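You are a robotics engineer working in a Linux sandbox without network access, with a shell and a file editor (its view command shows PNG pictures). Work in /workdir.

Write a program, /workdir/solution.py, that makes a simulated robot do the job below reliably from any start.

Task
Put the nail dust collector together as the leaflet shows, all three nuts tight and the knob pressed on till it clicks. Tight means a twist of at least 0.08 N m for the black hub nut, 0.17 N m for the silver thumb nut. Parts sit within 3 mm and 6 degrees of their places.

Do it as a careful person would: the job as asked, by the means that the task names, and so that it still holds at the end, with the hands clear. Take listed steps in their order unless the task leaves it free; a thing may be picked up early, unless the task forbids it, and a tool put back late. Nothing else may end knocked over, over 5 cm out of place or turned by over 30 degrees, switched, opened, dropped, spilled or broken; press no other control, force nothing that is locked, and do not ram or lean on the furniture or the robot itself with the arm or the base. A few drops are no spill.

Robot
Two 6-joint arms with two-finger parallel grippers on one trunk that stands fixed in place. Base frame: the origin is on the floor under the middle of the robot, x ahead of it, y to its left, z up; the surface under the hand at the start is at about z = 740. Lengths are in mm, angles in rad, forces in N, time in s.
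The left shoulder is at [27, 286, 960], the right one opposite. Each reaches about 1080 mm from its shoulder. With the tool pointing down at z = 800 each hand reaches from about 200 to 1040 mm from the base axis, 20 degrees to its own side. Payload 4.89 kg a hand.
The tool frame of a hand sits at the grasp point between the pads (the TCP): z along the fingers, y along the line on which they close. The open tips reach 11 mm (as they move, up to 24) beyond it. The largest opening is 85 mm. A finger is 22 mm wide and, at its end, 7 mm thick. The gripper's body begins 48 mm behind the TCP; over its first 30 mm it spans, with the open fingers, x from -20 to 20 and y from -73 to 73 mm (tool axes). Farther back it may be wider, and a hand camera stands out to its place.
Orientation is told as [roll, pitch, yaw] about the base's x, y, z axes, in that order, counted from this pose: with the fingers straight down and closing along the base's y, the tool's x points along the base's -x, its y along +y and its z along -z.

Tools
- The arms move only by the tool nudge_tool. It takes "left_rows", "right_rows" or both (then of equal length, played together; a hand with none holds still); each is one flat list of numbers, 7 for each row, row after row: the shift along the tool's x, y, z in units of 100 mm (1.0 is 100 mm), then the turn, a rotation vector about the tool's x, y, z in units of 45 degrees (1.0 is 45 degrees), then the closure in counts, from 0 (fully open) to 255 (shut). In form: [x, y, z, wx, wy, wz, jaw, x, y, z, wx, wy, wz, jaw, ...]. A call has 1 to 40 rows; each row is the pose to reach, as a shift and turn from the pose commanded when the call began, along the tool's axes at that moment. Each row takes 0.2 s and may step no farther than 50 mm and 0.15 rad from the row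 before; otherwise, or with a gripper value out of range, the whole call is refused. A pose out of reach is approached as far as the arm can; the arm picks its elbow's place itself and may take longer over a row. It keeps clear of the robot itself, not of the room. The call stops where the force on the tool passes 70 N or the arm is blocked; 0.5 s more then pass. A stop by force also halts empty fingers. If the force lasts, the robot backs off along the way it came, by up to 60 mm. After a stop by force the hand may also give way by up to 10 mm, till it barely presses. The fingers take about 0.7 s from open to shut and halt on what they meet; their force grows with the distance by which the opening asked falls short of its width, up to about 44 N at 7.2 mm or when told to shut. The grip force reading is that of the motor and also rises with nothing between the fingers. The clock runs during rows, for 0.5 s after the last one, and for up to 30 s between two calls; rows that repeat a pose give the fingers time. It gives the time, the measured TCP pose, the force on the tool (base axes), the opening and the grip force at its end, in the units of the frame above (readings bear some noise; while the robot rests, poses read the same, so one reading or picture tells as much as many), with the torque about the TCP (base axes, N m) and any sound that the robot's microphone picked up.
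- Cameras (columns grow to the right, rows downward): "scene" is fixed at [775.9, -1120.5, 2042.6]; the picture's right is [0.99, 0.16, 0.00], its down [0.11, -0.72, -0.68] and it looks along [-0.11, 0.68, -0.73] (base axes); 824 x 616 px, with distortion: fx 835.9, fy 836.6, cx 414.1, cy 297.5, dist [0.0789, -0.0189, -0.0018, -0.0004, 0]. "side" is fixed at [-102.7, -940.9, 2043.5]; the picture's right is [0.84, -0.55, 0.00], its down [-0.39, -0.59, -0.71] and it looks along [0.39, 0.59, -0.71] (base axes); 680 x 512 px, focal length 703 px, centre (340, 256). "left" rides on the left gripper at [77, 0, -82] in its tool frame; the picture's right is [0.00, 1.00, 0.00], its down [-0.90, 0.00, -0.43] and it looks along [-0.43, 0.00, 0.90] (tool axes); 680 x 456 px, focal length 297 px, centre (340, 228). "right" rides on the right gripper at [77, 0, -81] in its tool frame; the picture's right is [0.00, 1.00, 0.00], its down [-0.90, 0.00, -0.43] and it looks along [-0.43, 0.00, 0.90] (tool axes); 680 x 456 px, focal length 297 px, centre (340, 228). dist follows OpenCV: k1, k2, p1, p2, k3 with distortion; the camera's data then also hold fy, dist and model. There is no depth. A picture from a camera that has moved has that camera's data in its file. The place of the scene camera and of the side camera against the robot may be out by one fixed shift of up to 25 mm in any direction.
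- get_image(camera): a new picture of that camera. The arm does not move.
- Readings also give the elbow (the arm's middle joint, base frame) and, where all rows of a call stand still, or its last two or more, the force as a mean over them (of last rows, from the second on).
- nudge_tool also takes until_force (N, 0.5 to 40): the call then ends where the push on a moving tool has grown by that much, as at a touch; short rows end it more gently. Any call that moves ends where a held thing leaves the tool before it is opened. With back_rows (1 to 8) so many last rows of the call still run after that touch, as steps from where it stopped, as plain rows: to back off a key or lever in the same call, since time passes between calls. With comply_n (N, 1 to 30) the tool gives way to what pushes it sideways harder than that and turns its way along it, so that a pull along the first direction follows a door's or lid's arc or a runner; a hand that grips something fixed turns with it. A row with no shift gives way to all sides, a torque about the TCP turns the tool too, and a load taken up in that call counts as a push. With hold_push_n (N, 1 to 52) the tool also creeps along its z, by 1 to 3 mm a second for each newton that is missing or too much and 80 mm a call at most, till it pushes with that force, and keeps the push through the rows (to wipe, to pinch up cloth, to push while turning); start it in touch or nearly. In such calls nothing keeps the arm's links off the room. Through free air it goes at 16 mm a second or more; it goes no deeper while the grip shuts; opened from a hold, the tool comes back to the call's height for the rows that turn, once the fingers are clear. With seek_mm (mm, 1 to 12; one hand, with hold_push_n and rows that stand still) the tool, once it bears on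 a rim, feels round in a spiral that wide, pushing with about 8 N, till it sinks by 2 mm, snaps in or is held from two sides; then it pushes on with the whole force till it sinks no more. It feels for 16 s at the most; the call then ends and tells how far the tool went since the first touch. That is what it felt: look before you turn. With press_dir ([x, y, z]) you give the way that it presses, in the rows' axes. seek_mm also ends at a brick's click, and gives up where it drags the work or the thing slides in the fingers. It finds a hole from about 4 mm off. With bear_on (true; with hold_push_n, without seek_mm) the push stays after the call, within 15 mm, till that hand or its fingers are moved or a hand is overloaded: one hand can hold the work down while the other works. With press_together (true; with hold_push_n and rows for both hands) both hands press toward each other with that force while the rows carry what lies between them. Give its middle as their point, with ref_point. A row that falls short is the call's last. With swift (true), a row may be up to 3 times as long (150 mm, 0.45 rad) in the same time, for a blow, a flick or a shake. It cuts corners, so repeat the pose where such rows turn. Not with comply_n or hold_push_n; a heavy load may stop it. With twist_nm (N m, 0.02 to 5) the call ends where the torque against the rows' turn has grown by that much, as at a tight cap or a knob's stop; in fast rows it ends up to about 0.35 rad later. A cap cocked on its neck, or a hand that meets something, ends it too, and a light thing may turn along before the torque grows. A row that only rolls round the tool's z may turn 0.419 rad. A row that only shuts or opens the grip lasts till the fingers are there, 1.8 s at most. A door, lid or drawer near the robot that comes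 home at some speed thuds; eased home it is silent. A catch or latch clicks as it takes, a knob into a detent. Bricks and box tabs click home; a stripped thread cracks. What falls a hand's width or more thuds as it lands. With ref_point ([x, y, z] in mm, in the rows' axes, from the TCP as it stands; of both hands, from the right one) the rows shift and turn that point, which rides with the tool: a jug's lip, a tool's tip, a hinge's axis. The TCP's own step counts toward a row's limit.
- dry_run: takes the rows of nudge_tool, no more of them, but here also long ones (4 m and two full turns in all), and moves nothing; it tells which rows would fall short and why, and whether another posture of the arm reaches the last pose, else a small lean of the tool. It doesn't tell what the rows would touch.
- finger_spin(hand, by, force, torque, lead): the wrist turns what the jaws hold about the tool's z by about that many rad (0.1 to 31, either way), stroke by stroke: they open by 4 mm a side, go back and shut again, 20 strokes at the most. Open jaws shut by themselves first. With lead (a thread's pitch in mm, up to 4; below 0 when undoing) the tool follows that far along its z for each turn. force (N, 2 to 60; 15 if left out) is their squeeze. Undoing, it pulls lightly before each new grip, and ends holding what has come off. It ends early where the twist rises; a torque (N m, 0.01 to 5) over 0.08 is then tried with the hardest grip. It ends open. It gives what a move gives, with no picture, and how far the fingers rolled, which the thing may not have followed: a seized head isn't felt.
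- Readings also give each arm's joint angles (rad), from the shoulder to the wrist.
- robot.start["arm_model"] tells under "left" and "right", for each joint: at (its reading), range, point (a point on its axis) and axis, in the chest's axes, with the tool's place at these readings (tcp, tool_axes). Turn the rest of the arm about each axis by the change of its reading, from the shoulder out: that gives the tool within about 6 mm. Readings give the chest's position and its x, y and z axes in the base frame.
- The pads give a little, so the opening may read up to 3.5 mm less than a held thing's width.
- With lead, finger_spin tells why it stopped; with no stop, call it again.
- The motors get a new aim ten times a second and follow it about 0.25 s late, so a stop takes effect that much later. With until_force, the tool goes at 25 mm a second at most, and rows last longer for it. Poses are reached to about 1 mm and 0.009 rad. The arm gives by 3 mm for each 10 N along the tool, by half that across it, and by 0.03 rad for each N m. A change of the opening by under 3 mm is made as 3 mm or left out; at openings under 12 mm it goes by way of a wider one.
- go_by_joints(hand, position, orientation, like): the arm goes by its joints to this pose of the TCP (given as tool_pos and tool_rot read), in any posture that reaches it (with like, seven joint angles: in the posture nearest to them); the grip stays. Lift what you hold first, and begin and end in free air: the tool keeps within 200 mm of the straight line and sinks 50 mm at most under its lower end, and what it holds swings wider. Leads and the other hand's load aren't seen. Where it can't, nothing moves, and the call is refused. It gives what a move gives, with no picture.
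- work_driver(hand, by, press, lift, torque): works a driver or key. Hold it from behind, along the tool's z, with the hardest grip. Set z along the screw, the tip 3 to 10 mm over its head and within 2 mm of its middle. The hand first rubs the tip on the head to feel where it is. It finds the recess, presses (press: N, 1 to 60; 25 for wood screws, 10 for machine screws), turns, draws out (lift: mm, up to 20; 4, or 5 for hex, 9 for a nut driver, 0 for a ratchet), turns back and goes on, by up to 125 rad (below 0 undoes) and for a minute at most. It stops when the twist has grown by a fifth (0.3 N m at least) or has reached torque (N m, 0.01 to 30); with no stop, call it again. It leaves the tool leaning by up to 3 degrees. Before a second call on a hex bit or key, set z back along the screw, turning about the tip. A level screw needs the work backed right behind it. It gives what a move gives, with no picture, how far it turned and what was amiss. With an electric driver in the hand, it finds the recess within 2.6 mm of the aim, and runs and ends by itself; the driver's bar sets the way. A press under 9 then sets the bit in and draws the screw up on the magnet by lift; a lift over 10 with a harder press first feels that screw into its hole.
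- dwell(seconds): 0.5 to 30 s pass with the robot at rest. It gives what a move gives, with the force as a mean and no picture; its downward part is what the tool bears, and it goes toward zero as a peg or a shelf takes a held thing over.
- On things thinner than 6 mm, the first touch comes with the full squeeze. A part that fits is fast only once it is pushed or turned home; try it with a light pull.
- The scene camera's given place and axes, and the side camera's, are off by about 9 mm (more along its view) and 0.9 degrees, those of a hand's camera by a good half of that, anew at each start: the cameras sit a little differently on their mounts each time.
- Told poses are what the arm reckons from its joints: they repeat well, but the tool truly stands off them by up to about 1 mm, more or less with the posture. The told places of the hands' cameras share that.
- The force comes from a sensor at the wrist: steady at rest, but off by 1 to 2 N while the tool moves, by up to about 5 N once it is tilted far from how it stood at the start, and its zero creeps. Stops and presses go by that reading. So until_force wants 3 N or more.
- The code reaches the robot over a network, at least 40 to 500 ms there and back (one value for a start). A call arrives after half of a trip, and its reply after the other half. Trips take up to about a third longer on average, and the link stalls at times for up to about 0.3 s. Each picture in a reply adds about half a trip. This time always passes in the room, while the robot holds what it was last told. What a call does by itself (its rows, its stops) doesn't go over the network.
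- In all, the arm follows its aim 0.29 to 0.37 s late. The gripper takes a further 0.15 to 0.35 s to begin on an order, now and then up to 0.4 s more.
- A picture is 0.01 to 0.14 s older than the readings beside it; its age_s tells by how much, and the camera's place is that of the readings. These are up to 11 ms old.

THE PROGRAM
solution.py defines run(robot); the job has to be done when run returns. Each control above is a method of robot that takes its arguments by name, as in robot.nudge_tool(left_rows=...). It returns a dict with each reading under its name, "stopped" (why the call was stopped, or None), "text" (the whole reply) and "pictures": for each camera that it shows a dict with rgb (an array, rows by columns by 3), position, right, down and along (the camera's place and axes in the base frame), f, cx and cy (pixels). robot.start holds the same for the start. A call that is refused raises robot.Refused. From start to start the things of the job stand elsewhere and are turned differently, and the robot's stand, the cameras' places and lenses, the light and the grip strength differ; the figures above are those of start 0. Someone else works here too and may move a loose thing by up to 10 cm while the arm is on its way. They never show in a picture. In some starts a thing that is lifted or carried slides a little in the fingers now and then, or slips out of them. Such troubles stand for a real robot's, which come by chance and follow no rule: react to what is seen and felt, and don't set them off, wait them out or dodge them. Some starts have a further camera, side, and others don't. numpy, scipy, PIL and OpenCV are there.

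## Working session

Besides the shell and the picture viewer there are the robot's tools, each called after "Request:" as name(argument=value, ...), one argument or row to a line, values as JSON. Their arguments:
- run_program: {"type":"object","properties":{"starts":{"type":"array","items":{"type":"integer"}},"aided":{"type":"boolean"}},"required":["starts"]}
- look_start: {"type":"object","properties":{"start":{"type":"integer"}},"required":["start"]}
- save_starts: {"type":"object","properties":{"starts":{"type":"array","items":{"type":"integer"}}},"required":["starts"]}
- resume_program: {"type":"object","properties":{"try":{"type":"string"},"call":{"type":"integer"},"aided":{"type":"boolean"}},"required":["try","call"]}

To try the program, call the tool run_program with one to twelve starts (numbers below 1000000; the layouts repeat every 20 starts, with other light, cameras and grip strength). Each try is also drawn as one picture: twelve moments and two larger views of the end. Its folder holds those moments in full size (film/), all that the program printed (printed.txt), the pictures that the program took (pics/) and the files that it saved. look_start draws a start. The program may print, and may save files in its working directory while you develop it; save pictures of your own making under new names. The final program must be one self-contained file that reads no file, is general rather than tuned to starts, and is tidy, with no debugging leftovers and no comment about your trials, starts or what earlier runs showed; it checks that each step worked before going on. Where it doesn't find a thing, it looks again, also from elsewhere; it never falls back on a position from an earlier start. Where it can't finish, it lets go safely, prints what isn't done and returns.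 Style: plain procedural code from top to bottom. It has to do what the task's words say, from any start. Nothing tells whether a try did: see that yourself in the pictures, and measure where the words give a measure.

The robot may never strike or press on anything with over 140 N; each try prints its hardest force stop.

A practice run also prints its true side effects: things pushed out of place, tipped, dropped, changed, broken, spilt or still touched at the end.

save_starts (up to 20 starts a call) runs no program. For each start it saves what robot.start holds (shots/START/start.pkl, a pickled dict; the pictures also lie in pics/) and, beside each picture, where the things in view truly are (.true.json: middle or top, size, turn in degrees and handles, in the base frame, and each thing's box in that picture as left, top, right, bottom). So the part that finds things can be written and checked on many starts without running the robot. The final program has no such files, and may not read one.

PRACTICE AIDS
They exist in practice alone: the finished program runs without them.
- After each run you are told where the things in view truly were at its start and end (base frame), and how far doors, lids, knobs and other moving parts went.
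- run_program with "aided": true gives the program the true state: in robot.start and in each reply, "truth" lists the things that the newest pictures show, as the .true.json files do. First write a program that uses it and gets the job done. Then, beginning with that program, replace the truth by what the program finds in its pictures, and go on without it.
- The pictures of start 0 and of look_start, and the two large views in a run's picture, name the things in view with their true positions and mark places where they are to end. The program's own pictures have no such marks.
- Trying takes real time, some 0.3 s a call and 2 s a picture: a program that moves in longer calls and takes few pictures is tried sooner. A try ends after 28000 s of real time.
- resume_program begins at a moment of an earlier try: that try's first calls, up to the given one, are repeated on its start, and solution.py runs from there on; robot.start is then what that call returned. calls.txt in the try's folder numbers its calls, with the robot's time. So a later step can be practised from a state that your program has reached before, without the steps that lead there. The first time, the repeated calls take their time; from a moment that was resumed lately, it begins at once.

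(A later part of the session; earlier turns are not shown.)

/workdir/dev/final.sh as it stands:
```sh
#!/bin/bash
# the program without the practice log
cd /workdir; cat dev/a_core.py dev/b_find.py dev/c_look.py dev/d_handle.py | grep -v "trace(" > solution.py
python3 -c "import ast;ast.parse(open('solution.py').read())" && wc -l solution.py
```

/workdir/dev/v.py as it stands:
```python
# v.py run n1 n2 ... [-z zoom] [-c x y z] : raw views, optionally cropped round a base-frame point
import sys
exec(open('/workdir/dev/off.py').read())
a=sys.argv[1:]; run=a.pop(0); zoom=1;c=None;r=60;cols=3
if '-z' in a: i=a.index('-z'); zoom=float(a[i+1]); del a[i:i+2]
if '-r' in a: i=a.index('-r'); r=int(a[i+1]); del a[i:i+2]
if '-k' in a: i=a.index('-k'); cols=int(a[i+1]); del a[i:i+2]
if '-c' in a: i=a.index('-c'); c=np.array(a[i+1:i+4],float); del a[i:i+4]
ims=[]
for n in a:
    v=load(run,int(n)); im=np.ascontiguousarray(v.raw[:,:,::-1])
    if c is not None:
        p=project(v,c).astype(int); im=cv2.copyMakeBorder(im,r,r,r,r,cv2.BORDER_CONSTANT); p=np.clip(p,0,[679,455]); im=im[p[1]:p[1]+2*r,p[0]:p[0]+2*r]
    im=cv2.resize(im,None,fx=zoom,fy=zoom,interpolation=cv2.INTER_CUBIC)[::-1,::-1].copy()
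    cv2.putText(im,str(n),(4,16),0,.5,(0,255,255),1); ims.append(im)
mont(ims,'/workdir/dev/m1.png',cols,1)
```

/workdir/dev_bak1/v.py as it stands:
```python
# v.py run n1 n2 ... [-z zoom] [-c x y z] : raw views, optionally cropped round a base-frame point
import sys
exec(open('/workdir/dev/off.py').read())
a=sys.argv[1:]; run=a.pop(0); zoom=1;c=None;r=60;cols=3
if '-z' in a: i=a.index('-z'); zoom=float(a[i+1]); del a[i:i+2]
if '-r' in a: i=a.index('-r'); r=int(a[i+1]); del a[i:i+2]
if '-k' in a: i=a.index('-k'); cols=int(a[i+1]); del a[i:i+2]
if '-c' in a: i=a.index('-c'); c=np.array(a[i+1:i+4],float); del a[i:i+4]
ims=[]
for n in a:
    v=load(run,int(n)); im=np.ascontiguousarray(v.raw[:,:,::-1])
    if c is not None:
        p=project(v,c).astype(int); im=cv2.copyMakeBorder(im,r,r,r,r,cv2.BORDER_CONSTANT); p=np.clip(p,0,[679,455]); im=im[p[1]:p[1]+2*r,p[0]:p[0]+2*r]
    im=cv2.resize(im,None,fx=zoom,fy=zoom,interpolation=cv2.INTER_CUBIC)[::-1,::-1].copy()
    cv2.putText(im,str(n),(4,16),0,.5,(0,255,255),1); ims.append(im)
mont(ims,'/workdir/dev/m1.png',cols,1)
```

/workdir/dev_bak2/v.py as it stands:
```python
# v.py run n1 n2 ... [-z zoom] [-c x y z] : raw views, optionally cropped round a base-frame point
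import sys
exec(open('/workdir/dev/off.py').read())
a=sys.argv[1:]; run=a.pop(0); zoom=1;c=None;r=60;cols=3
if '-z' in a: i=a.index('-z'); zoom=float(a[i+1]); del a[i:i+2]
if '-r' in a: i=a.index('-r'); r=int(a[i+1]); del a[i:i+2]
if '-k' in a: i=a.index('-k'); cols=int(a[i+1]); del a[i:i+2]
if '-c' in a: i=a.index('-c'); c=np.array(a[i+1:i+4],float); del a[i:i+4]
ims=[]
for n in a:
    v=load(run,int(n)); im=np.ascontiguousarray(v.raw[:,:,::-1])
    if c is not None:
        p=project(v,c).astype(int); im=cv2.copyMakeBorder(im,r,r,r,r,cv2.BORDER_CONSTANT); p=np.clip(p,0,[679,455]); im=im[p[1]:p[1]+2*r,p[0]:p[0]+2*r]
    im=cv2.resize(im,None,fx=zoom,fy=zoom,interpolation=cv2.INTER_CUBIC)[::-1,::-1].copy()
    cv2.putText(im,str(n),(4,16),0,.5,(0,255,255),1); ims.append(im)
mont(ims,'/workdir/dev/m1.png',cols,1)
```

```bash
cd /workdir && grep " look " runs/020_start6017/log.txt | sed -n 14,30p | cut -c1-80; python3 dev/v.py 020_start6017 88 90 91 93 95 72 -c 730 -98 756 -r 110 -z 2 -k 3 2>&1 | tail -3
```

```text
  #34 look right TRUE [539.0, -132.0, 768.0] yaw 0.0 tilt 0
  #38 look right TRUE [645.0, 74.0, 866.0] yaw 2.0 tilt 0
  #40 look right TRUE [645.0, 74.0, 786.0] yaw 2.0 tilt 0
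  #43 look right TRUE [644.0, 74.0, 773.0] yaw 2.0 tilt 0
  #50 look right TRUE [645.0, 74.0, 768.0] yaw 2.0 tilt 0
  #52 look right TRUE [645.0, 74.0, 768.0] yaw 2.0 tilt 0
  #54 look right TRUE [639.0, -112.0, 756.0] yaw 10.0 tilt 0
  #56 look right TRUE [639.0, -112.0, 756.0] yaw 10.0 tilt 0
  #58 look right TRUE [639.0, -112.0, 756.0] yaw 10.0 tilt 0
  #62 look right TRUE [639.0, -112.0, 756.0] yaw 10.0 tilt 0
  #72 look left TRUE [730.0, -98.0, 756.0] yaw 73.0 tilt 180
  #74 look left TRUE [730.0, -98.0, 756.0] yaw 73.0 tilt 180
  #76 look left TRUE [730.0, -98.0, 756.0] yaw 73.0 tilt 180
  #78 look left TRUE [730.0, -98.0, 756.0] yaw 73.0 tilt 180
  #80 look left TRUE [730.0, -98.0, 756.0] yaw 73.0 tilt 180
  #82 look left TRUE [730.0, -98.0, 756.0] yaw 73.0 tilt 180
  #84 look left TRUE [730.0, -98.0, 756.0] yaw 73.0 tilt 180
    v=load(run,int(n)); im=np.ascontiguousarray(v.raw[:,:,::-1])
  File "<string>", line 17, in load
FileNotFoundError: [Errno 2] No such file or directory: '/workdir/runs/020_start6017/v088.pkl'
```

```bash
cd /workdir && ls runs/020_start6017/v0[89]*.pkl | tr '\n' ' ' | sed 's#runs/020_start6017/##g'; python3 dev/v.py 020_start6017 72 87 89 91 93 95 -c 730 -98 756 -r 130 -z 1.6 -k 3 2>&1 | tail -3
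```

```text
v080.pkl v082.pkl v084.pkl v087.pkl v089.pkl v091.pkl v093.pkl v095.pkl v097.pkl v099.pkl 
```

View /workdir/dev/m1.png

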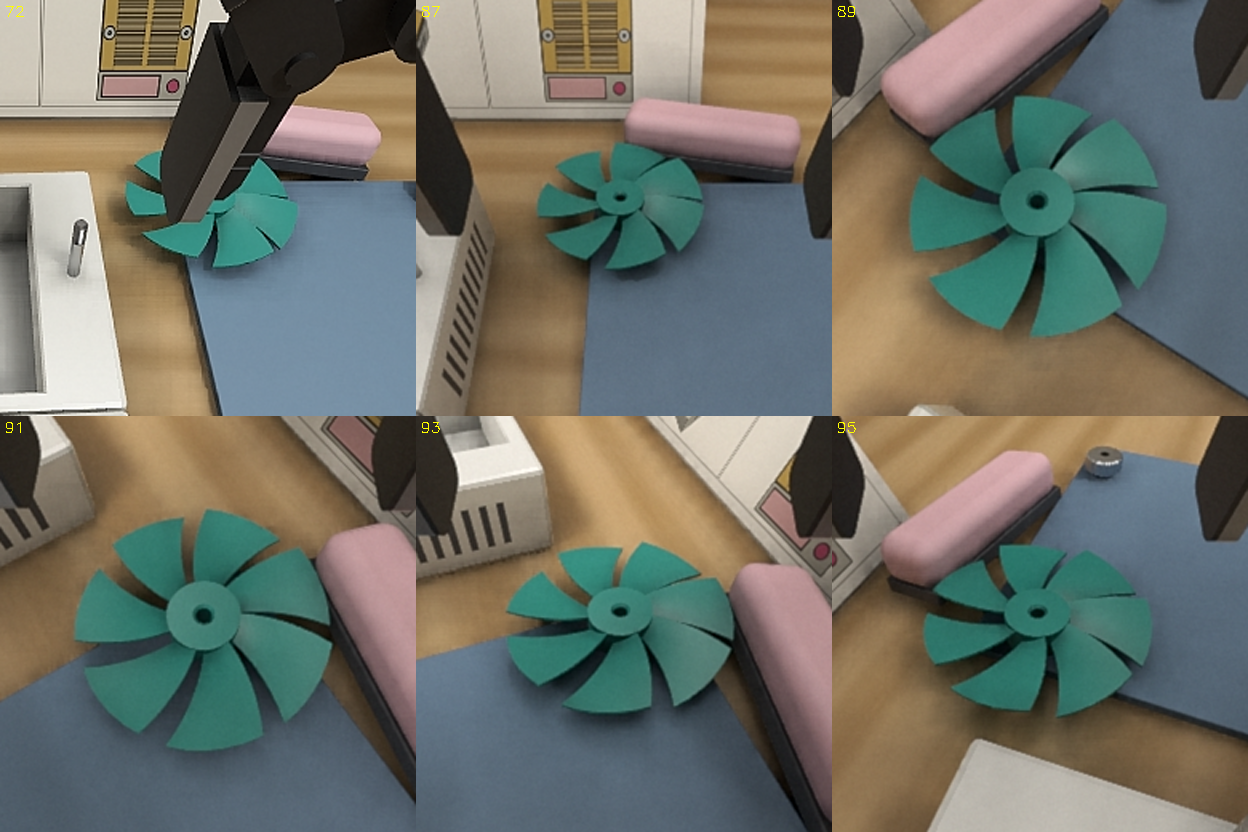

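```bash
cd /workdir && cp -r dev/a_core.py dev/b_find.py dev/c_look.py dev/d_handle.py /tmp/ && bash dev/final.sh && awk '{ if (length($0)>130) n++; if (length($0)>120) m++ } END {print n, m}' solution.py && awk 'length($0)>132 {print FILENAME":"FNR": "length($0)": "$0}' dev/a_core.py dev/b_find.py dev/c_look.py dev/d_handle.py | grep -v "trace(" | cut -c1-220; python3 -m pyflakes solution.py 2>&1 | head; cat dev/ed.py
```

```text
1786 solution.py
30 68
dev/a_core.py:352: 133:     return np.c_[x + radius * np.cos(angle), y + radius * np.sin(angle), zero + z, -np.sin(angle), np.cos(angle), zero, zero + shade]
dev/a_core.py:433: 144:         (STEM[0] - 4, STEM[0] + 4, STEM[1] - 4, STEM[1] + 4, -50, STEM_TOP), *[(x - 4, x + 4, -4, 4, -50, STUD_TOP) for x in (-STUD_X, STUD_X)]]
dev/a_core.py:477: 133:     corners = [line((x, y, 0), (x, y, 14), 3) for x in (-19.8, 19.8) for y in (-19.8, 19.8)] * int(eye[2] < 0.5 * np.hypot(*eye[:2]))
dev/a_core.py:624: 134:         support = float(np.sum((np.abs(offsets - slopes @ change) < 0.9) * np.minimum(1, 3 * weights)) / max(len(offsets), total / 2))
dev/a_core.py:656: 141:             total += cv2.remap(edge_field(view, blur), x / z, y / z, cv2.INTER_LINEAR).reshape(len(shifts), -1) @ np.float32(doubled.ravel())
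dev/b_find.py:11: 139:     return Record(name=name, edges=edges, colour=colour, size=size, face=face, period=period, hull=hull, width=width, top=top, depth=depth)
dev/b_find.py:97: 139:     return (disc_mean(values, seen, 0.88 * part.size) - strictness * disc_mean(values, seen, part.size + 13, part.size + 4)) / part.face[1]
dev/b_find.py:225: 139:     return max(((frame, support * resting(part, frame) * tinted(part, frame, views)) for frame, support in fits), key=lambda item: item[1])
dev/b_find.py:251: 146:         tries.append(slide(part.edges, [frame], views, np.vstack([shifts + UP * z for z in levels]), 0.8 * step, thin=1 if part is GRILLE else 2))
dev/b_find.py:298: 139:         score += np.array([stand_out(part, view, colour if z > 40 else beside, project(view, level)) for z, level in zip(heights, places)])
dev/b_find.py:300: 133:     spots = [spot for side in (ground > 0, ground == 0) for spot in peaks(score * side, places, 20, 3 if part.size < 30 else 1, 0.1)]
dev/b_find.py:308: 134:     return max(((frame, merit * credit(part, frame, views)) for frame, merit in found), key=lambda item: item[1], default=(last, 0.0))
dev/b_find.py:316: 139:     return min(1.0, 0.45 + 0.7 * lies_free(part, frame, views)) * 0.92 ** misses * (0.78 if pale_on_pale else 1) * ~at_a_fitted_nut(middle)
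dev/c_look.py:121: 136:     tools = [vantage(hand, middle, max(CLEAR + 18, middle[2] - job.table + 60), yaw, -0.3) for yaw in (-1.2, -2.1, -0.4, 1.2, 2.1, 0.4)]
dev/d_handle.py:39: 140:     return frame @ pose((0, 0, part.top - part.depth / 2), tool_axes(heading, pitch)) @ pose((0, 0, part.depth / 2 - tip_depth(part.width)))
dev/d_handle.py:75: 142:                 grips.append(grip(part, hinged, heading, in_hand, (8 if left > 0.45 else 0) + 6 * left + abs(pitch) + 0.5 * abs(down), False))
dev/d_handle.py:138: 142:                 grips += [Record(**dict(vars(plain), tool=tool, gap=plain.width + play, cost=cost + 2 * (PLAY - play))) for play in (PLAY, 6)]
dev/d_handle.py:151: 137:     shift = shifts[np.argmin(costs + [np.linalg.norm(shift) + 300 * (1 - resting(part, shifted(way.frame, shift))) for shift in shifts])]
dev/d_handle.py:252: 139:     wanted = (room > 0.96) & (AREA[..., 0] > 430) & (AREA[..., 0] < 720) & (apart(AREA, middle_of(HOUSING, job.housing)) > 150 + part.size)
dev/d_handle.py:257: 134:                for spot, cost in zip(AREA[::8, ::8][wanted[::8, ::8]], costs) if all(reaches(hand, spot + [25, 0]) for hand in hands)]
dev/d_handle.py:258: 140:     options = [(tool, cost) for tool, cost in options if allowed(held.hand, at_height(tool, carrying_height())) and wrist_of(tool)[0] > 320]
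dev/d_handle.py:302: 148:          [seat_for(FAN, (0, 0, 22), 49, 21.5, 4.5, [(-x, x, -y, y, 0, z) for x, y, z in ((14, 14, 38), (37, 37, 24), (50, 20, 24), (20, 50, 24))])],
dev/d_handle.py:305: 135:          [seat_for(GRILLE, (0, 0, GRILLE_FLOOR), STUD_TOP, GRILLE_FLOOR, 4.5, [(-92, 92, -67, 67, 40, 77), (-5, 5, -18, 18, 40, 92)])],
dev/d_handle.py:306: 139:          *[[seat_for(THUMB_NUT, (x, 0, 77), STUD_TOP, 83, 2.6, [(x - 12, x + 12, -12, 12, 60, 91)], 0.26) for x in (-STUD_X, STUD_X)]] * 2,
python3.13: No module named pyflakes
def sub(f,a,b,n=1):
    s=open(f).read(); assert s.count(a)>=1,(f,a); assert n==0 or s.count(a)==n,(f,a,s.count(a)); open(f,'w').write(s.replace(a,b))
A,B,C,D=['/workdir/dev/'+x for x in ('a_core.py','b_find.py','c_look.py','d_handle.py')]
```

```bash
cd /workdir && awk 'length($0)>120 {print FILENAME":"FNR": "$0}' dev/a_core.py dev/b_find.py dev/c_look.py dev/d_handle.py | grep -v "trace(" | sed 's#dev/##; s/_[a-z]*\.py//' | awk 'length($0)<140' | cut -c1-200
```

```text
a:119:     return pose(reading(hand, "tool_pos"), Rotation.from_euler("xyz", reading(hand, "tool_rot")).as_matrix() @ TOOL_DOWN)
a:232:     return max(tool[1, 3], wrist_of(tool)[1]) - (420 if job.housing is None else middle_of(HOUSING, job.housing)[1] + 500)
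a:304:               np.vstack([box_corners(-15, 15, half - 1, half + 33, tip - 56, tip - 40), box_corners(-20, 20, 5, 66, -75, -62)])]
a:461:         edges.append(flanks(3, 78, STUD_TOP - 1, eye, 1, 0, x) if fitted("filter") else flanks(3, RIM + 1, 76, eye, 3, -1, x))
a:504:     lower, collar = circle(radius - 0.2, 4.2, 30, shade * np.sign(eye[2] - 4.2)), circle(8.0, 0, 24, shade * np.sign(eye[2]))
a:512:         edges = [near(top, eye), circle(3.85, 0, 20, 1), circle(8.15, 0, 24), far(lower[~behind_disc(lower, eye, 8.4, 0)], eye)]
a:535:     return np.vstack([far(rectangle(-92, 92, -67, 67, 20, 5, -1), eye), near(rectangle(-92, 92, -67, 67, 0, 7, -1), eye),
a:609:             slopes.append(np.c_[outer, np.cross(points - frame[:3, 3], outer), -slope, np.cross(slope, local)][:, :len(stiffness)])
a:615:         drift = np.r_[frame[:3, 3] - guess[:3, 3], turn_of(frame[:3, :3] @ guess[:3, :3].T), arm.mount[:3, 3], turn_of(arm.mount)]
a:652:             rays, moves = (np.float32(lens @ values.T) for values in (apply(to_camera, points), shifts @ to_camera[:3, :3].T))
b:90:     total, count = (cv2.filter2D(x.astype(np.float32), -1, kernel, borderType=cv2.BORDER_CONSTANT) for x in (values * seen, seen))
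b:128:     score = stand_out(part, view, beside_housing(view, image), pixels, 2.5).clip(0, 1.2) * np.clip(2 * clearing - 0.4, 0, 1)
b:163:         frame, support = match_upright(part, np.array([*place, floor]), view, 4 + part.size * (0.5 if part is GRILLE else 0.25))
b:173:     return Rotation.from_euler("ZYX", [(yaw, pitch, roll) for yaw in yaws for pitch in pitches for roll in rolls]).as_matrix()
b:190:             headings = yaw_of(frame) + turns / part.size if part.period and (part.size > 30 or tilt < 0.5) else [bearing]
b:239:     """Lets the part down at each of these places in each attitude.  Gives the pose that suits the pictures best, and its merit."""
b:284:     """Searches pictures from several sides for a part that may have fallen anywhere round its last pose, or at a hinted place.
b:301:     regions = [(apart(grid, place) < 6 + part.size / 2) & (score.max(0) > 0.5 * merit * (part.size > 30)) for place, merit in spots]
b:303:     regions += [(ground > 0) & (apart(grid, apply(job.housing, (x, y, 0))) < 68) for x in (-47, 47) for y in (-76, 22) if pale]
c:51:     frame, support = max((fit(assembly_edges, start, views, LEVEL) for start in (job.housing, moved)), key=lambda item: item[1])
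c:85:         return np.r_[np.ravel([project(view, points) - pixels for view, pixels in zip(views, seen)]), x[:3] / 8, x[3:6] / 0.02]
c:124:     return [look_from(hand, tools[i]) for i in sorted(pair, key=lambda i: abs(yaw_of(tools[i]) - yaw_of(arms[hand].aim)))]
c:160:         frame, _ = fit(part.edges, flat(frame[:3, 3], yaw_of(frame)), views[1:3], (3, 3, 1, 1e-3, 1e-3, 0.05), (2, 1.5, 1.5))
c:173:     hands = sorted(arms, key=lambda hand: (not reaches(hand, place), not reachable(hand, seats), apart(place, arms[hand].shoulder)))
c:196:             guesses = sorted((item for view in views for item in sightings(part, view, wanted)), key=lambda item: -item[1])
c:208:         if sum(apart(place, other) < 20 for other in job.dead_ends) < 2 + fallen and (fallen or reaches(hand, place - [40, 0, 0])):
d:15:               ((-22, 22), (0, 30, 60), (-55,)), ((-42, 42), (0, 30), (-90, -120, -150)), ((60, 80, 100), (0, 25), (-70,))]
d:16:     return np.array([(x, side * y, z) for xs, ys, zs in layers for x in xs for y in ys for z in zs for side in (-1, 1)], float)
d:31:         bare = np.maximum(sample(likeness(view, WOOD), pixels), sample(likeness(view, BOARD), pixels) * (height > BOARD_TOP + 0.5))
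d:57:         grips += [grip(part, frame, heading, pitch, 25 * abs(pitch) + 15 * (pitch != 0), abs(pitch) < 0.2 or part.size > 100)
d:64:     """Grips on a part that lies over, in which pitching the wrist stands it up, or as nearly so as there is room for."""
d:79:                          tool=pose(middle + UP * (tip_depth(part.top) - 4), tool_axes(np.arctan2(axis[1], axis[0]) + side)))
d:97:             tool = body @ pose((end * along, 0, height / 2 - 9), tool_axes(heading, pitch)) @ pose((0, 0, 6 - tip_depth(width)))
d:99:             down = turn(-UP * yaw_of(leaning)) @ leaning if along else tool_axes(np.pi / 2, np.clip(pitch, *PITCH_RANGE))
d:132:             tool = shifted(plain.tool, aside * (plain.tool[:3, 0] if part.size < 30 else frame[:3, int(part is FILTER)]))
d:136:                 cost = plain.cost + 18 * (aside != 0) + 0.3 * lift + abs(yaw_of(tool)) + 25 * cramped * (np.pi - tilt_of(tool))
d:155:     tool = tools[int(np.argmin(obstruction(tools, [SHUT] * len(tools)) + [3 * apart(top, tool[:3, 3]) for tool in tools]))]
d:245:     """The tool's pose that stands the held part, as upright as the wrist allows, on a bare place that all these hands reach."""
d:250:         bare |= (sample(bareness(view) if part.size > 100 else likeness(view, WOOD), pixels) > 0.1) & in_sight(view, pixels)
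d:298:     return Record(part=part, place=np.array(place, float), entry=entry, rest=rest, short=short, bulk=bulk, torque=torque)
d:386:     """Runs rows, each a sink (mm), a roll (rad) and a gap, counted from the pose at the start.  Tells if a twist ended it."""
d:435:         stopped = wrist(hand, [(0, angle, gap) for angle in rolls(hand, -SWING, 0.41 if turns < 4.6 else 0.25)], twist_nm=0.1)
d:483:     frame, support = fit(part.edges, shifted(seat_pose(seat), offset), views, (3, 3, 3, lean, lean, 0.05), (5, 4, 3, 2, 1.5, 1.5))
d:501:         if part is HUB_NUT and fitted("fan") and over_open_well(frame[:3, 3]) and (job.misses or frame[2, 3] < job.table + 23):
```

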